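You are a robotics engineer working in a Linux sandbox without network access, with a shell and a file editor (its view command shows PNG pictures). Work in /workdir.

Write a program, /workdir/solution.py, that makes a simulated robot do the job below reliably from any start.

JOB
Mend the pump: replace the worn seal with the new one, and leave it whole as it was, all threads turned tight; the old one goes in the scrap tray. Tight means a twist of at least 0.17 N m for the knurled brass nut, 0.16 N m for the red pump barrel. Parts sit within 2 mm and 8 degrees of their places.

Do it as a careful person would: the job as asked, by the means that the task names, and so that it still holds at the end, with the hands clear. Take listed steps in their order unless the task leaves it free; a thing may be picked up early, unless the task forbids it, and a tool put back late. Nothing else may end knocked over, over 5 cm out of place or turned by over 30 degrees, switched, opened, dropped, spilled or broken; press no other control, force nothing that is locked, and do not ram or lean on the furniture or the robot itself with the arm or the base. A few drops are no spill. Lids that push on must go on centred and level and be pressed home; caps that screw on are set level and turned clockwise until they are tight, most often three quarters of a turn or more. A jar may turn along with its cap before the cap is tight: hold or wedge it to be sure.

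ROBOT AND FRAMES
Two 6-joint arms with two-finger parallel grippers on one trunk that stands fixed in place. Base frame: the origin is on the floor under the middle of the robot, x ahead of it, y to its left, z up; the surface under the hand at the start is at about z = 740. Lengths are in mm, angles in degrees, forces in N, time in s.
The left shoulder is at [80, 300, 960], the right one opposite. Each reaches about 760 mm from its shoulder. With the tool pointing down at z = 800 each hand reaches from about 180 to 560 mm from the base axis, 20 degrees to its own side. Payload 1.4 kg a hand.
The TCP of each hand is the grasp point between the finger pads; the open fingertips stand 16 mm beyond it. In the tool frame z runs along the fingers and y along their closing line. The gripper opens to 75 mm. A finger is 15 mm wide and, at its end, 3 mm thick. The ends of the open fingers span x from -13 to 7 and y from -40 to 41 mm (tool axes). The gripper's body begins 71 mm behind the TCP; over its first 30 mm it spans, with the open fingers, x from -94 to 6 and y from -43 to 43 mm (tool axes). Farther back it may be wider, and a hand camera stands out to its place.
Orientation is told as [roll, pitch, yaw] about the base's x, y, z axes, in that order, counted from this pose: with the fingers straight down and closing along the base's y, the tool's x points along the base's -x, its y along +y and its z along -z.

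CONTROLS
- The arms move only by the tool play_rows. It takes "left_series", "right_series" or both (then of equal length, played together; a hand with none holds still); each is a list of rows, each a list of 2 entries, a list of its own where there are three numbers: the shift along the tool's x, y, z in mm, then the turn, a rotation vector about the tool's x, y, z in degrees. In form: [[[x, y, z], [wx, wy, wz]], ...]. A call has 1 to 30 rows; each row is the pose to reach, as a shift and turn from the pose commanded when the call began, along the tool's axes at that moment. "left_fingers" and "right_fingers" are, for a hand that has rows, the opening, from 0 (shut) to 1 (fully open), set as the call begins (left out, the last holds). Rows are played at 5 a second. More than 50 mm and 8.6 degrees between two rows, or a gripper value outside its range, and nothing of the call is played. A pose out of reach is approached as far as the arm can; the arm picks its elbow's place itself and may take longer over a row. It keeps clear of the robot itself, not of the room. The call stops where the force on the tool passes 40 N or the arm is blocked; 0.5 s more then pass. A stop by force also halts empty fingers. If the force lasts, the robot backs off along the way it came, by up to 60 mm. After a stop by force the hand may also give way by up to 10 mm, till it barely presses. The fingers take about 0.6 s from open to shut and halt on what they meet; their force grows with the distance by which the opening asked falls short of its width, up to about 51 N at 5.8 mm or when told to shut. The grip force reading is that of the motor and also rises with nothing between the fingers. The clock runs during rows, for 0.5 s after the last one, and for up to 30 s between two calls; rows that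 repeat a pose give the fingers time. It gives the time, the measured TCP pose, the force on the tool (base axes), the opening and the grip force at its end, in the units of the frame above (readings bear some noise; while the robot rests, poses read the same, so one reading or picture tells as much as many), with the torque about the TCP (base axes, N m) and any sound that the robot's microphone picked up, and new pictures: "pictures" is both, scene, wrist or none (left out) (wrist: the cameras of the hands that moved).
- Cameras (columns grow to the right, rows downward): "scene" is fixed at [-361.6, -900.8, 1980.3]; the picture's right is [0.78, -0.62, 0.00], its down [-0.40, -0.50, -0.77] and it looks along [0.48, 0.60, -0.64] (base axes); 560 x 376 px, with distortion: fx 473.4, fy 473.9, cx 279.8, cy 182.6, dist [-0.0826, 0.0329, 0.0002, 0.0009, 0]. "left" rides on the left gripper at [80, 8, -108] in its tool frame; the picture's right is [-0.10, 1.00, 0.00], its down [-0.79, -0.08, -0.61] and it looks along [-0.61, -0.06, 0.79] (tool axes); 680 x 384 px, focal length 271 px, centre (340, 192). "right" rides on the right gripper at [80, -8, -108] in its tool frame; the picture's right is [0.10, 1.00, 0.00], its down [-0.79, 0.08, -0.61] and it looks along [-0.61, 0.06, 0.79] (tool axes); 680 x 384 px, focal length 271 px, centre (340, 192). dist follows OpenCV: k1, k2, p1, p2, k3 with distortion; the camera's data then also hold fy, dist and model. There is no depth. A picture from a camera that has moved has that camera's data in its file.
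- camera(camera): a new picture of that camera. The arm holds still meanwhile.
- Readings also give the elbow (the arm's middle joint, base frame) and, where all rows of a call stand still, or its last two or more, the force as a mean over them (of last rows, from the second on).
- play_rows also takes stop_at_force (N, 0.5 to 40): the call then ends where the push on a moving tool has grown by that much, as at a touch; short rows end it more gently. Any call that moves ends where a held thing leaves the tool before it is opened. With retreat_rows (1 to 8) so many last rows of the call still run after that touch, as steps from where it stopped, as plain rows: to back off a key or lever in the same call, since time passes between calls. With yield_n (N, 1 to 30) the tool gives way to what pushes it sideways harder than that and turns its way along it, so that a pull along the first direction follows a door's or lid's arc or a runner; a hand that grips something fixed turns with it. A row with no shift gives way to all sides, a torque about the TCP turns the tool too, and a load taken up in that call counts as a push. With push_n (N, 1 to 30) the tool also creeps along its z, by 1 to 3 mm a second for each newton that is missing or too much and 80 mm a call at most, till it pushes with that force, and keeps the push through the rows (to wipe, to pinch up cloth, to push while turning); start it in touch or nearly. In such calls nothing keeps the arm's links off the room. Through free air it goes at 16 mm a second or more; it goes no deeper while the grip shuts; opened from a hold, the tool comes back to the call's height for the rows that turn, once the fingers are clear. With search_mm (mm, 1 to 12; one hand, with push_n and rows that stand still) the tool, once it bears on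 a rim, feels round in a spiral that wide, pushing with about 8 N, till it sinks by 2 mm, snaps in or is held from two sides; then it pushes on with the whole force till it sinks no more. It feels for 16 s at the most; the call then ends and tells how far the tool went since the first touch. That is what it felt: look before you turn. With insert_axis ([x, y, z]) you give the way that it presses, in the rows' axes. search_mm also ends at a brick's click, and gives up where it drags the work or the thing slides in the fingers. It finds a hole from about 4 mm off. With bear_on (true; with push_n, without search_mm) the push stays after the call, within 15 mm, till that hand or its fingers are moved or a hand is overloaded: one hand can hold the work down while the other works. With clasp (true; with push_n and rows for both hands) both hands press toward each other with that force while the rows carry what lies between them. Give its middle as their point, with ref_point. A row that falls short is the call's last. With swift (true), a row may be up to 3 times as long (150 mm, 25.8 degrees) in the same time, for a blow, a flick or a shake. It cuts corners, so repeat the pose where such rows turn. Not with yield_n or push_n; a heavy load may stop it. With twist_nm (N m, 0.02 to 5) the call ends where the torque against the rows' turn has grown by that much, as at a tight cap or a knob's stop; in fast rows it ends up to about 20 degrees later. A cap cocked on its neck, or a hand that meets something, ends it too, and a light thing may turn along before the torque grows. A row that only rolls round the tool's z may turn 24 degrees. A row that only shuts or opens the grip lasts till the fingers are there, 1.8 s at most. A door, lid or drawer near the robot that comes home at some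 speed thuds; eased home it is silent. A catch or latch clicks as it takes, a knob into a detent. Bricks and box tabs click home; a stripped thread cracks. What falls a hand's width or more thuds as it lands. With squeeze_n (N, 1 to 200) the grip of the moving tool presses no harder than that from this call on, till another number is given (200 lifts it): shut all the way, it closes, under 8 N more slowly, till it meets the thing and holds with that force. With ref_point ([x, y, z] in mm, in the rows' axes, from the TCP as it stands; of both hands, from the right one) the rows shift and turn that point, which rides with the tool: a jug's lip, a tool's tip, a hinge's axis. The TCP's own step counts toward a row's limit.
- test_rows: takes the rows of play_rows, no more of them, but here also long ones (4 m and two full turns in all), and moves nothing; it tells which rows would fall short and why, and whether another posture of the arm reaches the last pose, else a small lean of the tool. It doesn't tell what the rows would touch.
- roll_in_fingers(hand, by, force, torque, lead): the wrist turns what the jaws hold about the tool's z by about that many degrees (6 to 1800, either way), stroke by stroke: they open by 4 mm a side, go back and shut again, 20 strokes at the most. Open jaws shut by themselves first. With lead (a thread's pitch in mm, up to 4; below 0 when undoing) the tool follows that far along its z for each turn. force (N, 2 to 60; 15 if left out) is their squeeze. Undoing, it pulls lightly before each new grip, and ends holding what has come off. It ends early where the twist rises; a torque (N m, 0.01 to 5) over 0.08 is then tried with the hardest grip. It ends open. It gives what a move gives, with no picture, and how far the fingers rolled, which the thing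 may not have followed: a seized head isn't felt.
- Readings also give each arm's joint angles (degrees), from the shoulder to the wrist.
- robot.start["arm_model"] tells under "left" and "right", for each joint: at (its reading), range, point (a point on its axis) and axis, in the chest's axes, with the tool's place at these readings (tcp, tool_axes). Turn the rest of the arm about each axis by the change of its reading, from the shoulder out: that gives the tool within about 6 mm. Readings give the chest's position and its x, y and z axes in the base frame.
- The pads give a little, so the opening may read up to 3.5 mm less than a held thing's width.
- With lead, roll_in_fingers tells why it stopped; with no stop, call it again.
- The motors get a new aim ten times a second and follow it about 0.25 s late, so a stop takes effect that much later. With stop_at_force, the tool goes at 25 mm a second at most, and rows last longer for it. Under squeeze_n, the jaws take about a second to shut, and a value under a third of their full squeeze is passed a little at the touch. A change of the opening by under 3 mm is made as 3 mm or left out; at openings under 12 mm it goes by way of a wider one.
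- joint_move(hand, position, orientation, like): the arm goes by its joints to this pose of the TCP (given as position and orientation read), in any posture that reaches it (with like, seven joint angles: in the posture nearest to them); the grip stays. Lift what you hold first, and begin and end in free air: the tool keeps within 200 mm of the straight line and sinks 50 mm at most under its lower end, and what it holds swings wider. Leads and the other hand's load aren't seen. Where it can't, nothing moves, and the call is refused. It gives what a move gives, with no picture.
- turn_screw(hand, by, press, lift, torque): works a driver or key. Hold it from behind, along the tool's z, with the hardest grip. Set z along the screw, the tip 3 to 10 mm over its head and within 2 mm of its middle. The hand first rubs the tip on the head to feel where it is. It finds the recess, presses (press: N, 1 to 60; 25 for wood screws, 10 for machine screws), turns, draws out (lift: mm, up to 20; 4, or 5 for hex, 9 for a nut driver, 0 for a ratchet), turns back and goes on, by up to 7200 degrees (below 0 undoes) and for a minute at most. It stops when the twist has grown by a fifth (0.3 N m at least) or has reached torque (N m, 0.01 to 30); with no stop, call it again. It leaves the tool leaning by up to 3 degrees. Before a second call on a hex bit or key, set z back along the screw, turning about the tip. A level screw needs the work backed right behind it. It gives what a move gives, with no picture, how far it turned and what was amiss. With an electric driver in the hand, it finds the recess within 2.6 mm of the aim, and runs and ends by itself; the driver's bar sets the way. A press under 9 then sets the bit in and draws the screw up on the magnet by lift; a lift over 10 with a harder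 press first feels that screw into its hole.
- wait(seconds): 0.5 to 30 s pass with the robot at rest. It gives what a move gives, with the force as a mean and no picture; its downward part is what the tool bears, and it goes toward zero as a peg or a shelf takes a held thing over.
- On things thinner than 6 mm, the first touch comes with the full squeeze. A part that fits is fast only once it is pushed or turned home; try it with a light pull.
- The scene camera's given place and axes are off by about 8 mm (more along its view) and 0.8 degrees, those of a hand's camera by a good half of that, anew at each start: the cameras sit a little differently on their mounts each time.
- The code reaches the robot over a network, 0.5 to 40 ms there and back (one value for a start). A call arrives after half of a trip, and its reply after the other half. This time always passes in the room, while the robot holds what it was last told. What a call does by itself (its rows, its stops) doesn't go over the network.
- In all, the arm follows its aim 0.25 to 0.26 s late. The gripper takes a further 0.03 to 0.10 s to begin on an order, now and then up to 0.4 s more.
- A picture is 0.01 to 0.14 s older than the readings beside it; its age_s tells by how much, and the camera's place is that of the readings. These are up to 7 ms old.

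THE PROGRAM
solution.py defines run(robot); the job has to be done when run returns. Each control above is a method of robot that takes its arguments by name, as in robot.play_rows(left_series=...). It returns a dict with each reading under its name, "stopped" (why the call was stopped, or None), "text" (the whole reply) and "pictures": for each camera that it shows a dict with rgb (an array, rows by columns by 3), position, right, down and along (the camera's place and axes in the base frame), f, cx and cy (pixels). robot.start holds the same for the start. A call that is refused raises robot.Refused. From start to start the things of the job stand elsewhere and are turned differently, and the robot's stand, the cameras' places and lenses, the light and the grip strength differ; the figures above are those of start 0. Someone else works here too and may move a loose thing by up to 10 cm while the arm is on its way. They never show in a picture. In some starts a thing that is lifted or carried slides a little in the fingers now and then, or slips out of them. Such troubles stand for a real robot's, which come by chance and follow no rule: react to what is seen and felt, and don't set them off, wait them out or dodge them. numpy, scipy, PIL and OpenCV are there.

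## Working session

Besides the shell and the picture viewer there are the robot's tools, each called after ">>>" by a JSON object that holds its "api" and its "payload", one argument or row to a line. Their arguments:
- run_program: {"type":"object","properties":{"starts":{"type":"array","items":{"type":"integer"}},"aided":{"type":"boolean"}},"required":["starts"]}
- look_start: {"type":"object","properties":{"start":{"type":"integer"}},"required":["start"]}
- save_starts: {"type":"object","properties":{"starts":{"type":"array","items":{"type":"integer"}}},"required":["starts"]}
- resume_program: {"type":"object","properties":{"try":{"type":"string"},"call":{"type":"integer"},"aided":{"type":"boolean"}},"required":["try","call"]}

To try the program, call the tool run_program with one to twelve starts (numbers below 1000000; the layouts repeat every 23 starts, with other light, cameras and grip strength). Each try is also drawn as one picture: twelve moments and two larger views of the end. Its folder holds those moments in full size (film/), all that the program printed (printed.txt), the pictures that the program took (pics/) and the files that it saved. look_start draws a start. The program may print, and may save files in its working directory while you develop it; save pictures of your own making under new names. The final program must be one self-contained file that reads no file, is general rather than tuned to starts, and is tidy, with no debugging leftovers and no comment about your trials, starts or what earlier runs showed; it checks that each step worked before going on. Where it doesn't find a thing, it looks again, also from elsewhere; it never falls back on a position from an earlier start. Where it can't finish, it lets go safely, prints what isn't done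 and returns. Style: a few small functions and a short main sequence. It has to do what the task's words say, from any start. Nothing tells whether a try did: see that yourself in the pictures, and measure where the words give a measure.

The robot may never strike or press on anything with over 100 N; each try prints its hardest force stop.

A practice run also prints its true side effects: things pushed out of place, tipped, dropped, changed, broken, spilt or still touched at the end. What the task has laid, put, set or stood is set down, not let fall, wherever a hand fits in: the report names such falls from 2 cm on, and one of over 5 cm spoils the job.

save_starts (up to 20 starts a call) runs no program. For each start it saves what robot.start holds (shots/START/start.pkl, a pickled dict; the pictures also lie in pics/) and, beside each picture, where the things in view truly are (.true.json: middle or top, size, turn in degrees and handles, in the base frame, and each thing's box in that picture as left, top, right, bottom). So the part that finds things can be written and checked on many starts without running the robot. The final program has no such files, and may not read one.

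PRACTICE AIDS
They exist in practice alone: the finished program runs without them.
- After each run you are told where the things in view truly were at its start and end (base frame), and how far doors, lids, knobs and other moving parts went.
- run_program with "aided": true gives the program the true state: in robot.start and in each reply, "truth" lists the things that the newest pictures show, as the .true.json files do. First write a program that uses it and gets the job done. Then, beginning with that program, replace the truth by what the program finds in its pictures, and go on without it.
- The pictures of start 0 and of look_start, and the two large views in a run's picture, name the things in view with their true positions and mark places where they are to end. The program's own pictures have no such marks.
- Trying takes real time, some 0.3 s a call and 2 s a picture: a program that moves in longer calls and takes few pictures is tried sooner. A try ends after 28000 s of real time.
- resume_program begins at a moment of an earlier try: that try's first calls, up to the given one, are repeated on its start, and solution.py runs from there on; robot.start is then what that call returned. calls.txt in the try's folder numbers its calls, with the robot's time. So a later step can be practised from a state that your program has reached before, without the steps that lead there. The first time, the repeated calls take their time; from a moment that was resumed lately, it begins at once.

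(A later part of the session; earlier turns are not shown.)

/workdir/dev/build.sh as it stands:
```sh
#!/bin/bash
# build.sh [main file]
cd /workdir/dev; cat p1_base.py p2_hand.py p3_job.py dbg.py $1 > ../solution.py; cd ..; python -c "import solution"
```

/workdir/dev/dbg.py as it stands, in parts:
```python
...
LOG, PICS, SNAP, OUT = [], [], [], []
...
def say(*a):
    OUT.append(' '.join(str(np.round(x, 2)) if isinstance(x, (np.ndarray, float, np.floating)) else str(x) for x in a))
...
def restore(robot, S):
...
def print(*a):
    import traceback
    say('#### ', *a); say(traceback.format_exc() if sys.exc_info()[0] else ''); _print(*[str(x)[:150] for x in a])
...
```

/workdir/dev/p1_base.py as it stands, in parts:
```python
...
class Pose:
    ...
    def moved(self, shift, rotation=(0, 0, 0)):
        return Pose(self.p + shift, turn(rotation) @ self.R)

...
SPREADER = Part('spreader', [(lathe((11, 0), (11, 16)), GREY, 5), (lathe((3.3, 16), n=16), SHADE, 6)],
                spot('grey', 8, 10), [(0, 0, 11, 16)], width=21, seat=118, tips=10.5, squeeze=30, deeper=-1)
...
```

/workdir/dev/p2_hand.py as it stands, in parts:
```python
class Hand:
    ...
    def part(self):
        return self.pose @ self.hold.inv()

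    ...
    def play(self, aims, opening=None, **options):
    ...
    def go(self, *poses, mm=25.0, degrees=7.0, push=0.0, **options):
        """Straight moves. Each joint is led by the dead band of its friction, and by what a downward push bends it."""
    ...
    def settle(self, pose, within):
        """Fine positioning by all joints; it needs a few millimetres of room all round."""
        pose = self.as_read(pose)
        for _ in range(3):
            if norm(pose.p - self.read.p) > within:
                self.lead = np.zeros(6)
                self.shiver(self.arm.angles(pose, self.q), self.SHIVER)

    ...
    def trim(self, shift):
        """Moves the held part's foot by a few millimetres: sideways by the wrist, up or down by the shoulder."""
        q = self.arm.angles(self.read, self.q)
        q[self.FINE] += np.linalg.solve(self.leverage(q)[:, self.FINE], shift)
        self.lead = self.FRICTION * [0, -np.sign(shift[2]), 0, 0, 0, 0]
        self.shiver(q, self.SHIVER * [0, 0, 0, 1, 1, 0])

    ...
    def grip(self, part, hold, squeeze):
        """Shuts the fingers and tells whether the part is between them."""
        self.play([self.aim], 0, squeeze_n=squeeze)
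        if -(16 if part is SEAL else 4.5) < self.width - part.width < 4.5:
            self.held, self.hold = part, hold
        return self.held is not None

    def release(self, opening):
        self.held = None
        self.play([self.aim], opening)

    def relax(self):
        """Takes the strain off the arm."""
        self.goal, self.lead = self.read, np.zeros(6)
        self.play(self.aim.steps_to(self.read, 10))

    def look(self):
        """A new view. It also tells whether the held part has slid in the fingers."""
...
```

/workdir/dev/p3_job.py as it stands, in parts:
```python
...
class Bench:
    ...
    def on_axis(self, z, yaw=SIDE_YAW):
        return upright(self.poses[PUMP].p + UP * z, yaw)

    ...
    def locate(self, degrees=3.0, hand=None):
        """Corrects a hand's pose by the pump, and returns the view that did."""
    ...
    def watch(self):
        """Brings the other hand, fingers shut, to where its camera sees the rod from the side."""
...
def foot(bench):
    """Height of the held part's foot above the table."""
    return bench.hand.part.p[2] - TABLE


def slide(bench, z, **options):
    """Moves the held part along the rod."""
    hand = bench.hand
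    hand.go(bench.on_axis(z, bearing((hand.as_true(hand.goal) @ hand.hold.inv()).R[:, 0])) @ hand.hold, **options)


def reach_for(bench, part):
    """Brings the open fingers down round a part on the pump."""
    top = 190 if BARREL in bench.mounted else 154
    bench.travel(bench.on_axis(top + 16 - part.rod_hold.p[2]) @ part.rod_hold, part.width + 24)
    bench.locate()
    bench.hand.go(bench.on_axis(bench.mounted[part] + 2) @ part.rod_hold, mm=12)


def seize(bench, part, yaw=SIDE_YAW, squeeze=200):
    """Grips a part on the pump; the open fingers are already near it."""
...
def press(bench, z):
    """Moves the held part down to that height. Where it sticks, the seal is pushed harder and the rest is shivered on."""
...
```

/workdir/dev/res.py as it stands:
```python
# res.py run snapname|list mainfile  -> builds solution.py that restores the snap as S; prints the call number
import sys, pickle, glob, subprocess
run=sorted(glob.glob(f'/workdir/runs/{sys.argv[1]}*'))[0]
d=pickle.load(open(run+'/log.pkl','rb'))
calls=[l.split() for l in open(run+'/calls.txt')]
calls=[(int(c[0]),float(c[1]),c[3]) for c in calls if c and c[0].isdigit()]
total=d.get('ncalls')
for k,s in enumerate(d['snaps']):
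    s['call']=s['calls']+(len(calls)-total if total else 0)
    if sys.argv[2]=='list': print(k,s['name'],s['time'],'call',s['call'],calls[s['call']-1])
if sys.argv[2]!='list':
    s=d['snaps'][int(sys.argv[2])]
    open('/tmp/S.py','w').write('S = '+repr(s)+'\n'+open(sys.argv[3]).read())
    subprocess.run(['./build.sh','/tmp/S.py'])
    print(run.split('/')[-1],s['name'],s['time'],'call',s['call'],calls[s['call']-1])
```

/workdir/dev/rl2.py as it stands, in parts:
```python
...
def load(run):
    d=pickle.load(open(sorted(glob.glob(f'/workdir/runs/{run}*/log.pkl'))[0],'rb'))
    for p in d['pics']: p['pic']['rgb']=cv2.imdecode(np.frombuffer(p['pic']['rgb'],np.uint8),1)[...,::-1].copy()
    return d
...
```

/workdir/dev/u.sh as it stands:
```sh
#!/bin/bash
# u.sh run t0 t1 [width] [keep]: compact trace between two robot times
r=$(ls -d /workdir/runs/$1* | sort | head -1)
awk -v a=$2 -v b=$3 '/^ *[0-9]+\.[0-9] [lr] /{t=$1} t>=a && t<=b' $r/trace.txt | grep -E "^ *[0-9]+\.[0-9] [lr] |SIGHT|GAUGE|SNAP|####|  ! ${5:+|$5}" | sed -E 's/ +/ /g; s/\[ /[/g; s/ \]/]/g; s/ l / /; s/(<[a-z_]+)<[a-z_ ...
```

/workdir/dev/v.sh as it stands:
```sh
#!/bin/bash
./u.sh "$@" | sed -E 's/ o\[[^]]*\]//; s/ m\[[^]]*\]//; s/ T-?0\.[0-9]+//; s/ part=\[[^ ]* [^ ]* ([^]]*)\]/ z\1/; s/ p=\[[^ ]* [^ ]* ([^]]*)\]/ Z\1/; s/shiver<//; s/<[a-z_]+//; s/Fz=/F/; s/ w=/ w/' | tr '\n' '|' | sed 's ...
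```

```bash
cd /workdir/dev; cat > e26.py <<'E'
def tell(bench, label):
    hand = bench.hand; hand.play([hand.aim] * 3); r = hand.robot.last; hand.look(); t = PICS[-1]['truth']
    say('TELL', label, 'F', r['left_mean force'], 'miss', hand.goal.p - hand.read.p, 'w', hand.width, [(t[n][0], t[n][2]) for n in ('spreader', 'worn seal') if n in t])
def main(robot):
    bench = restore(robot, S); hand = bench.hand; part = SPREADER
    reach_for(bench, part)
    for label, dz, squeeze, side in (('usual', 0, 30, 0), ('low', -2, 30, 0), ('light', 0, 5, 0), ('side+y', 0, 30, 8), ('side-y', 0, 30, -8)):
        bench.locate()
        hand.settle(bench.on_axis(118 + dz) @ part.rod_hold, 1.5)
        if not hand.grip(part, part.rod_hold, squeeze): say('TELL nogrip', hand.width); hand.release(45); continue
        tell(bench, label)
        for z in (4, 8, 12, 16, 20):
            hand.go(bench.on_axis(118 + dz + z).moved([0, side, 0]) @ part.rod_hold, mm=4); tell(bench, f'{label} {z}')
        hand.go(bench.on_axis(118 + dz) @ part.rod_hold, mm=4, push=8); tell(bench, 'back')
        hand.relax(); hand.release(45)
E
python res.py 036_start6 2 e26.py
```

```text
036_start6 take_off spreader 388.3 call 200 (200, 388.3, 'camera')
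```

>>> {"api": "resume_program", "payload": {
  "try": "036_start6",
  "call": 200,
  "aided": true
}}

```text
start 6: the program ran to its end; ended at 504 s after 130 calls; force stops 0; side effects: none; picture: runs/037_start6/film.png
truly, at the start (base frame, mm): new seal middle [407.0, 86.0, 745.0], turned 1.0 degrees; red pump barrel middle [477.0, 105.0, 854.0], turned -90.0 degrees; scrap top [400.0, -31.0, 744.0], turned 122.0 degrees; brush wheel middle [437.0, -290.0, 756.0], turned -75.0 degrees; brush wheel middle [517.0, -300.0, 756.0], turned -84.0 degrees; front orange clip middle [432.0, -433.0, 776.0], turned to 80.0 degrees (shut 0.0, open 80.0); paddle wheel middle [512.0, -235.0, 756.0], turned -100.0 degrees; black handle middle [470.0, -180.0, 751.0], turned -86.0 degrees; blue cleaner tub middle [461.0, -425.0, 764.0], turned -90.0 degrees; back orange clip middle [512.0, -433.0, 776.0], turned to 80.0 degrees (shut 0.0, open 80.0); yellow sponge middle [437.0, -550.0, 767.0], turned -76.0 degrees; scrap tray middle [400.0, -31.0, 751.0], turned 122.0 degrees; leaflet middle [726.0, -425.0, 873.0], turned -90.0 degrees; clear cleaner lid middle [517.0, -615.0, 758.0], turned -87.0 degrees; leaflet middle [737.0, 115.0, 873.0], turned -90.0 degrees
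truly, at the end (base frame, mm): new seal middle [407.0, 86.0, 745.0], turned 1.0 degrees; white spreader middle [477.0, 105.0, 866.0], turned -76.0 degrees; knurled brass nut middle [299.0, 113.0, 744.0], turned -100.0 degrees; red pump barrel middle [392.0, 355.0, 804.0], turned -7.0 degrees; worn seal middle [477.0, 105.0, 860.0], turned -88.0 degrees; scrap top [400.0, -31.0, 744.0], turned 122.0 degrees; scrap tray middle [400.0, -31.0, 751.0], turned 122.0 degrees; front orange clip middle [432.0, -433.0, 776.0], turned to 80.0 degrees (shut 0.0, open 80.0); brush wheel middle [437.0, -290.0, 756.0], turned -75.0 degrees; leaflet middle [737.0, 115.0, 873.0], turned -90.0 degrees; blue cleaner tub middle [461.0, -425.0, 764.0], turned -90.0 degrees; back orange clip middle [512.0, -433.0, 776.0], turned to 80.0 degrees (shut 0.0, open 80.0); brush wheel middle [517.0, -300.0, 756.0], turned -84.0 degrees; yellow sponge middle [437.0, -550.0, 767.0], turned -76.0 degrees; paddle wheel middle [512.0, -235.0, 756.0], turned -100.0 degrees; black handle middle [470.0, -180.0, 751.0], turned -86.0 degrees
truly, parts that move: front orange clip turns from 0 (shut) to 80 (open) degrees: 80 at the start, 80 to 80 on the way, 80 at the end; back orange clip turns from 0 (shut) to 80 (open) degrees: 80 at the start, 80 to 80 on the way, 80 at the end
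real 134 cpu 3 pics 41 last []
```

```bash
cd /workdir/dev; grep TELL ../runs/037_start6/trace.txt | sed -E 's/ +/ /g; s/\.0,/,/g; s/TELL //' | cut -c1-150
```

```text
usual F [1.59, -1.01, -0.16] miss [ 0.41 0.1 -1.24] w 20.7 [([477, 105, 866.0], 0), ([477, 105, 860.0], 0)]
usual 4 F [-0.38, 0.03, -1.82] miss [ 0.32 -0.31 2.46] w 20.7 [([477, 105, 866.0], 0), ([477, 105, 860.0], 0)]
usual 8 F [-1.71, 0.88, -2.09] miss [-0.09 0.1 1.16] w 20.7 [([478, 105, 872.0], 0), ([477, 105, 860.0], 0)]
usual 12 F [-1.71, 0.53, -2.53] miss [ 0.52 -0.31 2.26] w 20.7 [([477, 105, 874.0], 0), ([477, 105, 860.0], 0)]
usual 16 F [0.27, -0.18, -2.13] miss [-0.09 0.2 3.56] w 20.7 [([478, 105, 877.0], 0), ([477, 105, 860.0], 0)]
usual 20 F [-1.49, 0.64, -2.53] miss [ 0.32 -0.21 4.16] w 20.7 [([477, 105, 880.0], 1), ([477, 105, 860.0], 0)]
back F [5.67, -3.32, 14.17] miss [ 0.32 0.29 -4.24] w 20.7 [([477, 105, 872.0], 4), ([477, 105, 860.0], 0)]
low F [0.29, -0.32, 0.15] miss [-0.43 -0.35 -2.53] w 20.7 [([478, 105, 866.0], 0), ([477, 105, 860.0], 0)]
low 4 F [-4.1, 2.12, -1.77] miss [-0.23 0.05 -1.83] w 20.7 [([478, 105, 870.0], 0), ([477, 105, 860.0], 0)]
low 8 F [2.7, -1.38, 0.18] miss [-0.32 0.25 -1.33] w 20.7 [([478, 105, 873.0], 0), ([477, 105, 860.0], 0)]
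low 12 F [-1.71, 1.09, -2.28] miss [0.67 0.05 2.27] w 20.7 [([477, 105, 873.0], 0), ([477, 105, 860.0], 0)]
low 16 F [-1.22, 0.65, -2.41] miss [0.18 0.25 1.87] w 20.7 [([477, 105, 877.0], 0), ([477, 105, 860.0], 0)]
low 20 F [1.17, -0.4, -1.53] miss [-0.13 0.55 1.47] w 20.7 [([478, 105, 882.0], 0), ([477, 105, 860.0], 0)]
back F [6.29, -3.46, 12.7] miss [1.28 0.35 0.37] w 20.7 [([476, 105, 866.0], 0), ([477, 105, 860.0], 0)]
light F [-4.46, 2.28, -0.07] miss [ 0.2 -0.3 -2. ] w 21.4 [([476, 105, 866.0], 0), ([477, 105, 860.0], 0)]
light 4 F [-1.33, 0.67, -1.43] miss [ 0.32 -0.83 2.68] w 21.4 [([477, 105, 867.0], 0), ([477, 105, 860.0], 0)]
light 8 F [-2, 1.07, -2.07] miss [-0.29 0.08 1.28] w 21.4 [([477, 105, 872.0], 0), ([477, 105, 860.0], 0)]
light 12 F [-1.13, 0.74, -2.16] miss [0.12 0.17 1.88] w 21.4 [([477, 105, 876.0], 0), ([477, 105, 860.0], 0)]
light 16 F [-1.09, 0.66, -2.35] miss [0.01 0.08 1.88] w 21.4 [([477, 105, 880.0], 0), ([477, 105, 860.0], 0)]
light 20 F [-1.54, 0.71, -2.16] miss [-0.48 -0.13 0.78] w 21.4 [([478, 105, 885.0], 0), ([477, 105, 860.0], 0)]
back F [3.95, -2.17, 11.46] miss [ 2.82 -0.83 3.08] w 20.9 [([476, 105, 866.0], 0), ([477, 105, 860.0], 0)]
side+y F [-3.16, 1.64, 0.07] miss [-0.8 1.27 -0.79] w 20.0 [([477, 104, 866.0], 0), ([477, 105, 860.0], 1)]
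side+y 4 F [6.3, -4.92, 0.31] miss [-1.3 6.17 2.71] w 20.0 [([476, 105, 866.0], 1), ([477, 105, 860.0], 0)]
side+y 8 F [0.03, -1.32, -1.96] miss [-1.4 5.67 4.61] w 20.0 [([477, 105, 868.0], 1), ([477, 105, 860.0], 0)]
side+y 12 F [0.53, -1.57, -2.84] miss [-1.4 5.87 4.81] w 20.0 [([477, 105, 872.0], 1), ([477, 105, 860.0], 0)]
side+y 16 F [0.06, -1.62, -3.09] miss [-1.8 5.37 4.71] w 20.0 [([477, 106, 876.0], 1), ([477, 105, 860.0], 0)]
side+y 20 F [0.59, -1.54, -2.81] miss [-1.8 5.47 5.11] w 20.0 [([477, 106, 879.0], 1), ([477, 105, 860.0], 0)]
back F [-3.33, 2.12, 7.02] miss [0.9 1.27 2.11] w 19.8 [([476, 105, 866.0], 0), ([477, 105, 860.0], 0)]
side-y F [-1.99, 1.26, 0.25] miss [-1. 0.2 -2. ] w 19.8 [([476, 105, 866.0], 0), ([477, 105, 860.0], 0)]
side-y 4 F [-5.54, 5.24, -1.63] miss [-0.86 -5.98 -0.82] w 19.8 [([477, 105, 870.0], 2), ([477, 105, 860.0], 0)]
side-y 8 F [-1.74, 2.92, -0.71] miss [-1.27 -6.07 -1.02] w 19.8 [([477, 105, 874.0], 2), ([477, 105, 860.0], 0)]
side-y 12 F [-3.89, 3.7, -1.77] miss [-1.26 -5.98 -0.82] w 19.8 [([477, 104, 878.0], 2), ([477, 105, 860.0], 0)]
side-y 16 F [-3.77, 3.26, -1.81] miss [-1.17 -6.17 -0.82] w 19.8 [([477, 104, 882.0], 2), ([477, 105, 860.0], 0)]
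side-y 20 F [-1.35, 2.46, -1.83] miss [-1.26 -5.58 1.98] w 19.8 [([477, 104, 883.0], 2), ([477, 105, 860.0], 0)]
back F [5.32, -3.54, 8.75] miss [-1.26 -1.78 0.78] w 19.8 [([476, 105, 866.0], 1), ([477, 105, 860.0], 0)]
```

```bash
cd /workdir/dev; cat > e27.py <<'E'
def tell(bench, label):
    hand = bench.hand; hand.look(); bench.watcher.look(); t = {**PICS[-2]['truth'], **PICS[-1]['truth']}
    say('TELL', label, len(PICS) - 2, 'w', hand.width, [(t[n][0][2], t[n][2]) for n in ('spreader', 'worn seal') if n in t])
    return t['worn seal'][0][2] - 860 if 'worn seal' in t else 0
def main(robot):
    bench = restore(robot, S); hand = bench.hand; part = SPREADER
    reach_for(bench, part); bench.watch()
    for k in range(12):
        seize(bench, part, squeeze=30)
        slide(bench, 138, mm=8 if k % 2 == 0 else 20)
        if tell(bench, f'lift {k}') > 8:
            hand.trim(np.zeros(3)); tell(bench, 'shivered')
            slide(bench, foot(bench) + 8, mm=4); tell(bench, 'further')
        ok = press(bench, 118); tell(bench, f'back {ok}')
        hand.relax(); hand.release(45)
E
python res.py 036_start6 2 e27.py
```

```text
036_start6 take_off spreader 388.3 call 200 (200, 388.3, 'camera')
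```

>>> {"api": "resume_program", "payload": {
  "try": "036_start6",
  "call": 200,
  "aided": true
}}

```text
start 6: the program ran to its end; ended at 531 s after 220 calls; force stops 0; side effects: none; picture: runs/038_start6/film.png
truly, at the start (base frame, mm): new seal middle [407.0, 86.0, 745.0], turned 1.0 degrees; red pump barrel middle [477.0, 105.0, 854.0], turned -90.0 degrees; scrap top [400.0, -31.0, 744.0], turned 122.0 degrees; brush wheel middle [437.0, -290.0, 756.0], turned -75.0 degrees; brush wheel middle [517.0, -300.0, 756.0], turned -84.0 degrees; front orange clip middle [432.0, -433.0, 776.0], turned to 80.0 degrees (shut 0.0, open 80.0); paddle wheel middle [512.0, -235.0, 756.0], turned -100.0 degrees; black handle middle [470.0, -180.0, 751.0], turned -86.0 degrees; blue cleaner tub middle [461.0, -425.0, 764.0], turned -90.0 degrees; back orange clip middle [512.0, -433.0, 776.0], turned to 80.0 degrees (shut 0.0, open 80.0); yellow sponge middle [437.0, -550.0, 767.0], turned -76.0 degrees; scrap tray middle [400.0, -31.0, 751.0], turned 122.0 degrees; leaflet middle [726.0, -425.0, 873.0], turned -90.0 degrees; clear cleaner lid middle [517.0, -615.0, 758.0], turned -87.0 degrees; leaflet middle [737.0, 115.0, 873.0], turned -90.0 degrees
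truly, at the end (base frame, mm): new seal middle [407.0, 86.0, 745.0], turned 1.0 degrees; white spreader middle [476.0, 105.0, 866.0], turned -89.0 degrees; knurled brass nut middle [299.0, 113.0, 744.0], turned -100.0 degrees; red pump barrel middle [392.0, 355.0, 804.0], turned -7.0 degrees; worn seal middle [477.0, 105.0, 860.0], turned -89.0 degrees; scrap tray middle [400.0, -31.0, 751.0], turned 122.0 degrees; black handle middle [470.0, -180.0, 751.0], turned -86.0 degrees; paddle wheel middle [512.0, -235.0, 756.0], turned -100.0 degrees; leaflet middle [737.0, 115.0, 873.0], turned -90.0 degrees; brush wheel middle [517.0, -300.0, 756.0], turned -84.0 degrees; brush wheel middle [437.0, -290.0, 756.0], turned -75.0 degrees; back orange clip middle [512.0, -433.0, 776.0], turned to 80.0 degrees (shut 0.0, open 80.0); blue cleaner tub middle [461.0, -425.0, 764.0], turned -90.0 degrees; leaflet middle [726.0, -425.0, 873.0], turned -90.0 degrees
truly, parts that move: front orange clip turns from 0 (shut) to 80 (open) degrees: 80 at the start, 80 to 80 on the way, 80 at the end; back orange clip turns from 0 (shut) to 80 (open) degrees: 80 at the start, 80 to 80 on the way, 80 at the end
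real 201 cpu 9 pics 103 last []
```

```bash
cd /workdir/dev; grep TELL ../runs/038_start6/trace.txt | sed -E 's/ +/ /g; s/\.0,/,/g; s/TELL //' | cut -c1-150 | paste - - ; tail -3 ../runs/038_start6/trace.txt | cut -c1-200; ./v.sh 036_start16 544 717 | cut -c1-330 | head -24
```

```text
lift 0 4 w 20.7 [(882, 0), (860, 0)]	back True 9 w 20.7 [(866, 0), (860, 0)]
lift 1 12 w 20.7 [(882, 0), (860, 0)]	back True 17 w 20.7 [(866, 0), (860, 0)]
lift 2 20 w 20.7 [(884, 0), (860, 0)]	back True 29 w 20.7 [(866, 1), (860, 0)]
lift 3 32 w 20.7 [(883, 0), (860, 0)]	back True 37 w 20.7 [(866, 0), (860, 0)]
lift 4 40 w 20.7 [(881, 0), (860, 0)]	back True 45 w 20.7 [(866, 0), (860, 0)]
lift 5 48 w 20.7 [(880, 0), (860, 0)]	back True 53 w 20.7 [(866, 0), (860, 0)]
lift 6 56 w 20.7 [(881, 0), (860, 0)]	back True 61 w 20.7 [(866, 0), (860, 0)]
lift 7 64 w 20.7 [(880, 0), (860, 0)]	back True 69 w 20.7 [(866, 0), (860, 0)]
lift 8 72 w 20.7 [(881, 0), (860, 0)]	back True 77 w 20.7 [(866, 0), (860, 0)]
lift 9 80 w 20.7 [(880, 0), (860, 0)]	back True 85 w 20.7 [(866, 0), (860, 0)]
lift 10 88 w 20.7 [(881, 0), (860, 0)]	back True 93 w 20.5 [(866, 0), (860, 0)]
lift 11 96 w 20.7 [(884, 0), (860, 0)]	back True 101 w 20.5 [(866, 0), (860, 0)]
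TELL back True 101 w 20.5 [(866.0, 0), (860.0, 0)]
 529.8 l relax                    p=[472.2  99.9 885.7] o=[  0.  -14.5  -5. ] miss=[ 0.6  0.9 -0.7] F=[-7.8, 3.7, -1.3] Tz=-0.06 w=20.5 g=55.9 part=[475.6  99.6 118.6]
 530.7 l release                  p=[472.5 100.6 886.1] o=[ -0.1 -14.6  -4.9] miss=[ 0.3  0.2 -1.1] F=[-3.6, 2.2, -1.3] Tz=0.04 w=44.4 g=0.1
 544.9 r go Z954.8 F-0.3 w0.0|==== SNAP put_on spreader 544.9| 545.6 go Z916.2 F1.4 w51.9| 549.6 go Z830.2 F2.7 w40.9| 551.1 go Z782.3 F3.8 w40.9| 554.3 settle Z763.2 F-1.5 w40.9| 555.5 pick Z763.1 F0.5 w21.1| 556.8 grip Z763.1 F0.0 w20.9| 558.3 go F-4.4 w20.9 z45.2| 560.0 go F-5.1 w20.9 z160.7| 563.3 go F-1.1 w20.9 z163.5|==== 
 SIGHT [-5.26 -1.82 168.39] tilt [-0.34 -5.9] T 470, 104, 915.0 t7| 570.6 settle F0.2 w20.9 z153.9
 SIGHT [1.15 1.13 154.28] tilt [0.06 0.15] T 477, 106, 900.0 t1| 574.1 trim F2.2 w20.9 z146.9
 SIGHT [0.72 -1.08 147.38] tilt [-0.24 0.94] T 477, 104, 893.0 t0| 577.5 trim F-0.2 w20.9 z146.2
 SIGHT [-0.51 0.12 145.7] tilt [0.07 1.21] T 476, 105, 892.0 t0| 580.9 trim F0.3 w20.9 z145.9
 SIGHT [0.72 -0.25 145.88] tilt [-0. 1.01] T 477, 105, 892.0 t0| 582.8 sink F-0.1 w20.9 z141.8| 586.0 trim F-0.7 w20.9 z142.9
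 SIGHT [0.33 0.29 143.2] tilt [0.31 1.35] T 477, 105, 889.0 t0| 587.5 press F-1.2 w20.9 z143.2| 588.2 go F-1.9 w20.9 z128.4| 590.1 go F8.3 w20.5 z119.8| 591.0 go F8.3 w20.5 z120.6
 SIGHT [0.13 0.21 121.25] tilt [-0.02 -0.57] T 477, 105, 868.0 t2| 594.5 trim F1.3 w20.7 z122.1| 595.3 go F2.6 w20.5 z121.2
 SIGHT [0.25 -0.2 121.34] tilt [0.06 -0.12] T 477, 105, 868.0 t1| 598.8 trim F2.1 w20.7 z122.2| 599.5 go F5.4 w20.7 z121.8
 SIGHT [0.38 -0.42 121.04] tilt [-0.15 -0.05] T 477, 105, 868.0 t1| 603.1 trim F2.3 w20.5 z121.1| 603.8 go F4.2 w20.5 z120.9| 604.6 go F1.6 w20.5 z121.| 605.5 relax F0.6 w20.5 z121.3| 606.7 slip_on F0.5 w20.7 z121.4| 607.9 go F-1.6 w20.9 z131.5| 609.5 go F-3.1 w20.9 z161.7| 610.2 r go Z956.1 F-2.7 w0.0
 SIGHT [-0.24 0.09 160.55] tilt [0.18 0.49] T 476, 105, 907.0 t1| 613.8 settle F-1.6 w20.9 z152.1| 617.0 settle F0.3 w20.9 z155.3
 SIGHT [-1.08 -1.35 155.95] tilt [0.04 -0.01] T 475, 104, 902.0 t1| 620.3 trim F0.9 w20.9 z146.3
 SIGHT [0.82 -0.55 146.59] tilt [0.72 0.49] T 477, 104, 893.0 t1| 622.3 sink F-4.3 w20.9 z140.1| 625.5 trim F0.1 w20.9 z140.6
 SIGHT [0.45 -0.32 141.98] tilt [0.22 -5.62] T 477, 105, 887.0 t1| 626.5 press F0.3 w20.9 z142.| 627.2 go F-3.2 w20.9 z131.2| 629.1 go F9.9 w20.9 z127.4| 630.0 go F10.9 w20.9 z128.4
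 SIGHT [0.48 -0.04 127.12] tilt [-0.24 -0.32] T 477, 105, 873.0 t5| 633.6 trim F2.6 w20.9 z128.1| 634.3 go F1.0 w20.9 z127.3
 SIGHT [1.11 -0.12 126.11] tilt [-0.23 -0.14] T 477, 105, 873.0 t5| 637.8 trim F1.9 w20.9 z126.6| 638.7 go F2.7 w20.9 z126.
 SIGHT [0.84 -0.04 126.32] tilt [-0.06 -0.21] T 477, 105, 873.0 t5| 642.2 trim F0.9 w20.9 z126.6| 642.9 go F2.8 w20.9 z126.5| 643.7 go F-0.8 w20.9 z126.8| 644.6 relax F-3.7 w20.9 z126.3| 645.3 slip_on F-1.0 w20.9 z126.4| 646.6 go F1.4 w20.9 z142.9| 647.9 go F-2.6 w20.9 z167.1| 648.7 r go Z956.8 F-1.3 w0.0
 SIGHT [1.13 -1.08 167.33] tilt [-0.21 -0.47] T 477, 104, 914.0 t4| 652.2 settle F-1.3 w20.9 z153.1
 SIGHT [-1.07 -0.51 152.9] tilt [0.13 0.43] T 475, 104, 899.0 t5| 655.6 trim F-1.0 w20.9 z143.7
 SIGHT [-0.81 0.03 143.92] tilt [0.64 1.08] T 476, 105, 890.0 t6| 659.0 trim F2.0 w20.9 z144.7
 SIGHT [-0.05 0.29 144.05] tilt [0.74 0.89] T 476, 105, 890.0 t6| 662.3 trim F-0.9 w20.9 z142.4
 SIGHT [1.16 -0.71 142.72] tilt [0.54 0.66] T 478, 104, 889.0 t6| 665.7 trim F1.0 w20.9 z142.8
 SIGHT [-0.24 0.08 142.99] tilt [0.69 0.89] T 476, 105, 889.0 t6| 667.6 sink F-0.2 w20.9 z139.8| 670.8 trim F-1.7 w20.9 z140.6
 SIGHT [1.73 0.06 140.21] tilt [0.73 0.69] T 478, 105, 887.0 t6| 671.9 relax F-1.6 w20.9 z140.7| 672.6 slip_on F-1.4 w20.9 z140.7| 673.8 go F-2.3 w20.9 z150.4| 674.7 go F-3.8 w20.9 z162.4| 675.5 r go Z957.2 F0.9 w0.0
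```

```bash
cd /workdir/dev; ./v.sh 036_start19 439 604 | cut -c1-520; echo; ./v.sh 036_start4 411 432 | cut -c1-600
```

```text
 439.2 go Z815.4 F-1.6 w40.8|==== SNAP put_on new seal 439.2| 441.0 go Z914.6 F-4.6 w40.8| 444.6 go Z824.7 F-0.2 w47.6| 445.9 go Z785.6 F2.0 w47.6| 449.1 settle Z778.6 F0.0 w47.6| 452.2 settle Z782.2 F1.6 w47.6| 455.3 settle Z772.1 F0.5 w47.6| 456.9 go Z761.7 F3.8 w47.6| 459.4 pick Z762.3 F1.8 w25.2| 460.1 grip Z762. F1.9 w25.8| 461.6 go F-3.4 w25.6 z49.3| 463.3 go F-2.4 w25.6 z161.2| 466.0 go F0.4 w25.6 z157.6|==== SNAP slip_on new seal 466.0| 469.6 r go Z952.2 F-4.1 w0.0
 SIGHT [0.42 -0.04 150.29] tilt [-0.06 0.86] T 478, 105, 894.0 t2| 472.6 settle F-0.5 w0.0 z153.1| ! heard: thud | stopped in row 5 (left hand): the held thing left the tool|#### Setback: the new seal slipped from the fingers|==== SNAP recover new seal 472.6| 476.1 r go Z957.8 F1.6 w0.0| 476.8 relax Z919.3 F-0.6 w0.0| 478.0 release Z919.3 F-1.4 w52.2| 478.7 go Z919.3 F-0.9 w52.2| 479.4 go Z919.3 F-0.8 w52.2| 481.2 go Z921.4 F-0.3 w52.2| 484.7 r go Z958.1 F-4.4 w0.0| GAUGE new seal -1.0 T 434, 202, 745.0 t0| 488.8 r
 SIGHT [3.86 0.78 156.36] tilt [-0.34 0.06] T 481, 106, 900.0 t0| 526.2 settle F-0.1 w25.2 z154.5
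 SIGHT [-1.29 -0.68 154.24] tilt [0.2 0.07] T 477, 104, 897.0 t0| 529.5 trim F0.1 w25.2 z147.3
 SIGHT [1.09 -0.56 147.49] tilt [0.61 0.1] T 479, 104, 890.0 t1| 532.8 trim F-0.1 w25.2 z145.9
 SIGHT [0.92 -0.81 146.02] tilt [0.6 0.29] T 479, 104, 889.0 t1| 534.7 sink F1.3 w25.2 z142.6| 537.9 trim F-1.2 w25.2 z143.
 SIGHT [1.48 -0.22 141.72] tilt [0.98 0.71] T 478, 105, 886.0 t3| 538.8 relax F-2.2 w25.2 z141.7| 539.5 slip_on F-1.1 w25.2 z141.8| 540.6 go F1.6 w25.2 z155.7| 541.6 go F-2.0 w25.2 z161.5| 542.3 r go Z957.5 F-1.0 w0.0
 SIGHT [-0.9 -0.53 161.47] tilt [0.36 0.34] T 476, 104, 905.0 t2| 545.8 settle F-1.7 w25.2 z155.3
 SIGHT [-0.32 -0.22 155.81] tilt [-0.23 -0.13] T 477, 105, 900.0 t2| 549.1 trim F-0.3 w25.2 z145.8
 SIGHT [0.83 -0.65 145.62] tilt [0.17 0.73] T 478, 104, 890.0 t3| 551.0 sink F1.1 w25.2 z141.2| 554.2 trim F1.9 w25.2 z141.7
 SIGHT [-0.05 0.21 141.15] tilt [0.44 1.05] T 477, 105, 885.0 t3| 555.7 land F-1.7 w29.2 z141.
 SIGHT [-0.12 0.18 141.2] tilt [0.45 1.05] T 477, 105, 885.0 t3| 556.8 land F-0.1 w25.4 z141.2| 557.5 relax F0.5 w25.6 z141.7| 558.3 slip_on F0.4 w25.4 z141.5| 559.5 go F2.2 w13.2 z149.5| ! stopped in row 3 (left hand): the held thing left the tool|#### Setback: the new seal slipped from the fingers|==== SNAP recover new seal 559.5| 563.1 r go Z955. F1.2 w0.0| 563.8 relax Z914.9 F-0.1 w0.0| 564.9 release Z915. F2.0 w51.8| 565.7 go Z914.7 F-0.6 w51.8| 566.4 go Z919. F0.5 w51.8| 568.1 go Z915.3 F2.0 w51.8| 571.7 r go

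 411.8 go Z813.1 F-2.2 w40.7|==== SNAP put_on new seal 411.8| 413.4 go Z921.7 F-4.1 w40.7| 417.4 go Z823.6 F2.5 w47.5| 418.6 go Z779.3 F3.0 w47.5| 421.9 settle Z772.4 F0.8 w47.5| 423.5 go Z758.4 F4.7 w47.5| 425.3 pick Z758.3 F5.6 w25.0| 426.1 grip Z758.3 F6.1 w25.0| 428.6 go F0.6 w0.0 z37.2| ! stopped in row 4 (left hand): the held thing left the tool|#### Setback: the new seal slipped from the fingers|==== SNAP recover new seal 428.6| 429.3 r go Z954.3 F0.1 w75.1| 430.5 release Z794.2 F0.3 w48.2|==== SNAP put_on new seal 430.5|
```

```bash
cd /workdir/dev; ./v.sh 036_start16 430 500 | cut -c1-420; echo; ./v.sh 036_start5 621 720 | cut -c1-330
```

```text
 430.6 go Z812.2 F-1.9 w41.0|==== SNAP put_on new seal 430.6| 432.5 go Z907.7 F1.0 w41.0| 436.9 go Z826.8 F0.7 w48.1| 438.2 go Z783.5 F0.7 w48.1| 441.4 settle Z776.9 F-0.3 w48.1| 443.0 go Z761.3 F5.5 w48.1| 444.2 pick Z761.8 F2.2 w25.3| 444.9 grip Z761.8 F1.7 w25.3| 446.7 go F-1.1 w25.3 z50.5| 448.4 go F-4.4 w25.3 z152.5| 450.5 go F1.1 w25.3 z157.9|==== SNAP slip_on new seal 450.5| 454.2 r go Z951.8 F-3.5 w0.0
 SIGHT [-1.69 1.51 156.84] tilt [0.56 0.83] T 476, 107, 901.0 t1| 457.8 settle F-0.7 w25.3 z154.3
 SIGHT [0.28 1.01 154.59] tilt [0.03 0.01] T 478, 106, 898.0 t0| 461.1 trim F1.1 w25.3 z145.1
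 SIGHT [-0.19 -0.29 145.13] tilt [0.07 0.96] T 477, 105, 889.0 t1| 464.5 trim F0.0 w25.3 z145.5
 SIGHT [0.59 0.28 145.31] tilt [0.3 0.73] T 478, 105, 889.0 t1| 467.2 sink F1.5 w26.0 z140.4| 471.0 trim F-2.2 w27.7 z140.4
 SIGHT [0.92 0.16 140.53] tilt [0.44 1.16] T 477, 105, 885.0 t6| 472.8 land F-0.9 w27.7 z140.7
 SIGHT [1.04 0.18 140.52] tilt [0.44 1.17] T 477, 105, 885.0 t6| 474.4 land F-0.9 w25.3 z140.6| 475.6 relax F0.3 w27.6 z140.5| 476.4 slip_on F0.1 w27.6 z140.6| 477.6 go F-3.9 w27.6 z142.4| 479.0 go F-4.1 w27.6 z163.9| 479.8 r go Z951.7 F-4.1 w0.0
 SIGHT [0.9 -0.28 162.29] tilt [-0.18 -0.18] T 477, 105, 906.0 t3| 483.3 settle F0.4 w27.6 z153.4
 SIGHT [-0.22 -0.91 153.83] tilt [0.17 0.16] T 476, 104, 898.0 t3| 486.7 trim F0.3 w27.6 z145.8
 SIGHT [0.65 -0.83 146.05] tilt [0.55 0.62] T 477, 104, 890.0 t4| 488.6 sink F-1.0 w27.6 z141.| 491.8 trim F-0.1 w27.6 z142.3
 SIGHT [0.77 -0.85 142.32] tilt [0.73 0.99] T 478, 104, 886.0 t3| 493.6 land F0.2 w28.7 z142.3
 SIGHT [0.85 -0.79 140.68] tilt [0.73 0.99] T 478, 104, 885.0 t4| 494.8 land F1.2 w24.9 z140.7| 495.5 relax F-1.0 w24.9 z140.7| 496.3 slip_on F-0.6 w24.9 z140.7| 497.4 go F-2.0 w24.9 z145.6| 499.7 go F-0.2 w0.0 z161.8| ! stopped in row 2 (left hand): the held thing left the tool|#### Setback: the new seal slipped from the fingers|==== SNAP recover new seal 499.7|

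 621.1 go Z818.5 F-0.4 w40.6|==== SNAP put_on new seal 621.1| 622.7 go Z925. F-1.0 w40.6| 626.2 go Z827.6 F2.4 w47.6| 627.6 go Z781.1 F3.5 w47.6| 630.8 settle Z773.1 F0.5 w47.6| 633.9 settle Z772.1 F-0.5 w47.6| 637.1 settle Z773.5 F0.3 w47.6| 638.6 go Z759. F3.4 w47.6| 640.4 pick Z758.7 F4.0 w25.7| 641.1 grip Z758.7 F5.6 w25.7| 
 SIGHT [-1.1 -1.18 165.11] tilt [0. 1.16] T 476, 54, 909.0 t2| 654.4 settle F0.8 w25.7 z156.4
 SIGHT [-0.02 1.63 157.63] tilt [0.26 -0.19] T 477, 57, 901.0 t1| 657.7 trim F0.0 w25.7 z141.6
 SIGHT [-1.82 0.21 142.02] tilt [0.59 1.58] T 476, 55, 885.0 t3| 661.0 trim F1.1 w25.7 z139.6
 SIGHT [-1.54 0.17 141.74] tilt [0.58 1.58] T 477, 55, 885.0 t3| 664.3 trim F-2.9 w25.7 z144.1
 SIGHT [-1.54 0.38 141.92] tilt [0.59 1.5] T 477, 55, 885.0 t4| 668.3 trim F-6.8 w27.7 z143.
 SIGHT [-1.36 0.26 141.91] tilt [0.62 1.38] T 477, 55, 885.0 t3| 672.2 trim F-0.8 w27.7 z142.1
 SIGHT [-1.35 0.18 141.95] tilt [0.71 1.27] T 477, 55, 885.0 t3| 676.1 trim F-2.4 w27.7 z142.1
 SIGHT [-1.39 0.28 142.15] tilt [0.81 1.18] T 477, 55, 885.0 t3| 680.1 trim F-1.0 w27.7 z142.4
 SIGHT [-1.31 0.36 142.12] tilt [0.84 1.23] T 477, 55, 885.0 t3| 684.2 trim F-4.8 w27.7 z142.1| 686.5 sink F1.5 w27.7 z141.7| 690.2 trim F-2.1 w27.7 z142.
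 SIGHT [-1.34 0.22 141.89] tilt [1.29 1.25] T 477, 55, 885.0 t3| 692.0 land F-0.7 w28.9 z142.1
 SIGHT [-1.34 0.13 142.05] tilt [1.32 1.39] T 477, 55, 885.0 t3| 693.1 land F-0.5 w25.4 z142.| 694.3 relax F-0.8 w27.7 z141.8| 695.1 slip_on F-1.3 w27.7 z142.| 696.8 go F-2.5 w27.7 z150.1| 697.7 go F-1.7 w27.7 z161.5| 698.4 r go Z939.4 F-1.0 w0.0
 SIGHT [-2.07 1.47 160.33] tilt [0.67 1.16] T 476, 56, 904.0 t3| 701.9 settle F-1.2 w27.7 z154.2| 705.0 settle F-3.0 w27.7 z158.8| 708.1 settle F1.8 w27.7 z151.6
 SIGHT [-3.13 3.43 152.76] tilt [0.54 0.76] T 475, 58, 896.0 t3| 711.4 trim F-3.6 w27.7 z145.6
 SIGHT [-0.32 0.91 144.68] tilt [-0.25 -4.99] T 476, 56, 889.0 t3| 714.7 trim F-1.9 w27.7 z144.9
 SIGHT [-2.48 1.18 144.8] tilt [-0.34 -4.61] T 474, 56, 889.0 t3| 718.0 trim F0.7 w27.7 z146.4
 SIGHT [-1.99 0.64 146.7] tilt [-0.41 -4.76] T 475, 56, 891.0 t3|
```

```bash
cd /workdir/dev; sed -n 8,14p e17.py; ./v.sh 036_start19 575 592 | cut -c1-700; python - <<'E'
from rl2 import *
ims=[]
def crop(p,y0=95,y1=215,x0=285,x1=405): return cv2.resize(p['pic']['rgb'][y0:y1,x0:x1],None,fx=2.4,fy=2.4,interpolation=cv2.INTER_CUBIC)
d=load('018_start1'); P=[p for p in d['pics'] if p['width']<20]; print(len(P),[p['tag'] for p in P][:8]); ims+=[crop(P[0]),crop(P[-1])]
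d=load('036_start4'); K=[k for k,p in enumerate(d['pics']) if 411<p['t']<440]; print([(k,d['pics'][k]['t'],d['pics'][k]['tag'][:12],d['pics'][k]['truth'].get('new seal')) for k in K]); ims+=[crop(d['pics'][K[2]],60,180)]
d=load('036_start19'); K=[k for k,p in enumerate(d['pics']) if 575<p['t']<590]; print([(k,d['pics'][k]['t'],d['pics'][k]['tag'][:12],d['pics'][k]['truth'].get('new seal')) for k in K]); ims+=[crop(d['pics'][K[1]])]
cv2.imwrite('/tmp/m.png',np.hstack(ims)[...,::-1])
E
```

```text
    hand.go(over(-6) @ hold, mm=4)
    for sq in (1, 1.5, 2, 1):
        hand.play([hand.aim], 0, squeeze_n=sq); hand.play([hand.aim] * 4)
        hand.play([hand.aim] * 3, 36, squeeze_n=200)
    for w in (25.5, 25.5, 25.5):
        hand.play([hand.aim] * 3, 36); hand.play([hand.aim] * 3, w)
    seen = over(0).inv() @ hand.pose
 575.8 r go Z954.3 F1.8 w0.0|==== SNAP put_on new seal 575.8| 576.5 go Z913.6 F1.2 w51.8| 578.3 go Z907.7 F2.1 w51.8| 579.1 go Z898.2 F1.2 w51.8| 580.3 grip Z897.1 F-0.2 w12.8| 584.0 r go Z963. F1.6 w0.0| 584.9 press F0.8 w12.8 z140.1| 585.9 go F9.0 w12.8 z138.8| 586.7 go F9.1 w12.8 z139.2| 587.6 go F10.9 w12.8 z139.| 588.6 go F18.2 w12.8 z141.3| 589.5 go F19.1 w12.8 z140.7| 590.4 go F24.6 w12.8 z139.6| 591.2 go F26.8 w12.8 z136.5|
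35 ['', '', 'locate', 'locate', 'locate', 'locate', 'locate', 'locate']
[(54, 411.8, 'recheck<set_', ([444.0, 208.0, 745.0], -18.0, 0)), (55, 417.4, 'recheck<pick', ([444.0, 208.0, 745.0], -18.0, 0)), (56, 418.6, 'recheck<pick', ([444.0, 208.0, 745.0], -18.0, 0)), (57, 421.9, 'recheck<pick', ([444.0, 208.0, 745.0], -18.0, 0)), (58, 434.6, 'recheck<pick', ([438.0, 211.0, 745.0], -34.0, 0)), (59, 436.0, 'recheck<pick', ([438.0, 211.0, 745.0], -34.0, 0)), (60, 439.2, 'recheck<pick', ([438.0, 211.0, 745.0], -34.0, 0))]
[(104, 578.3, 'locate<reach', ([477.0, 105.0, 885.0], -50.0, 3)), (105, 579.1, 'locate<seize', ([477.0, 105.0, 885.0], -50.0, 3)), (106, 584.0, 'locate<watch', ([478.0, 108.0, 886.0], -50.0, 1)), (107, 584.0, 'locate<watch', ([478.0, 108.0, 886.0], -50.0, 1)), (108, 585.9, 'locate<press', ([478.0, 108.0, 886.0], -50.0, 1)), (109, 586.7, 'locate<press', ([478.0, 108.0, 886.0], -50.0, 1)), (110, 587.6, 'locate<press', ([478.0, 108.0, 886.0], -50.0, 1)), (111, 588.6, 'locate<press', ([478.0, 108.0, 886.0], -50.0, 1)), (112, 589.5, 'locate<press', ([478.0, 108.0, 886.0], -51.0, 1))]
```

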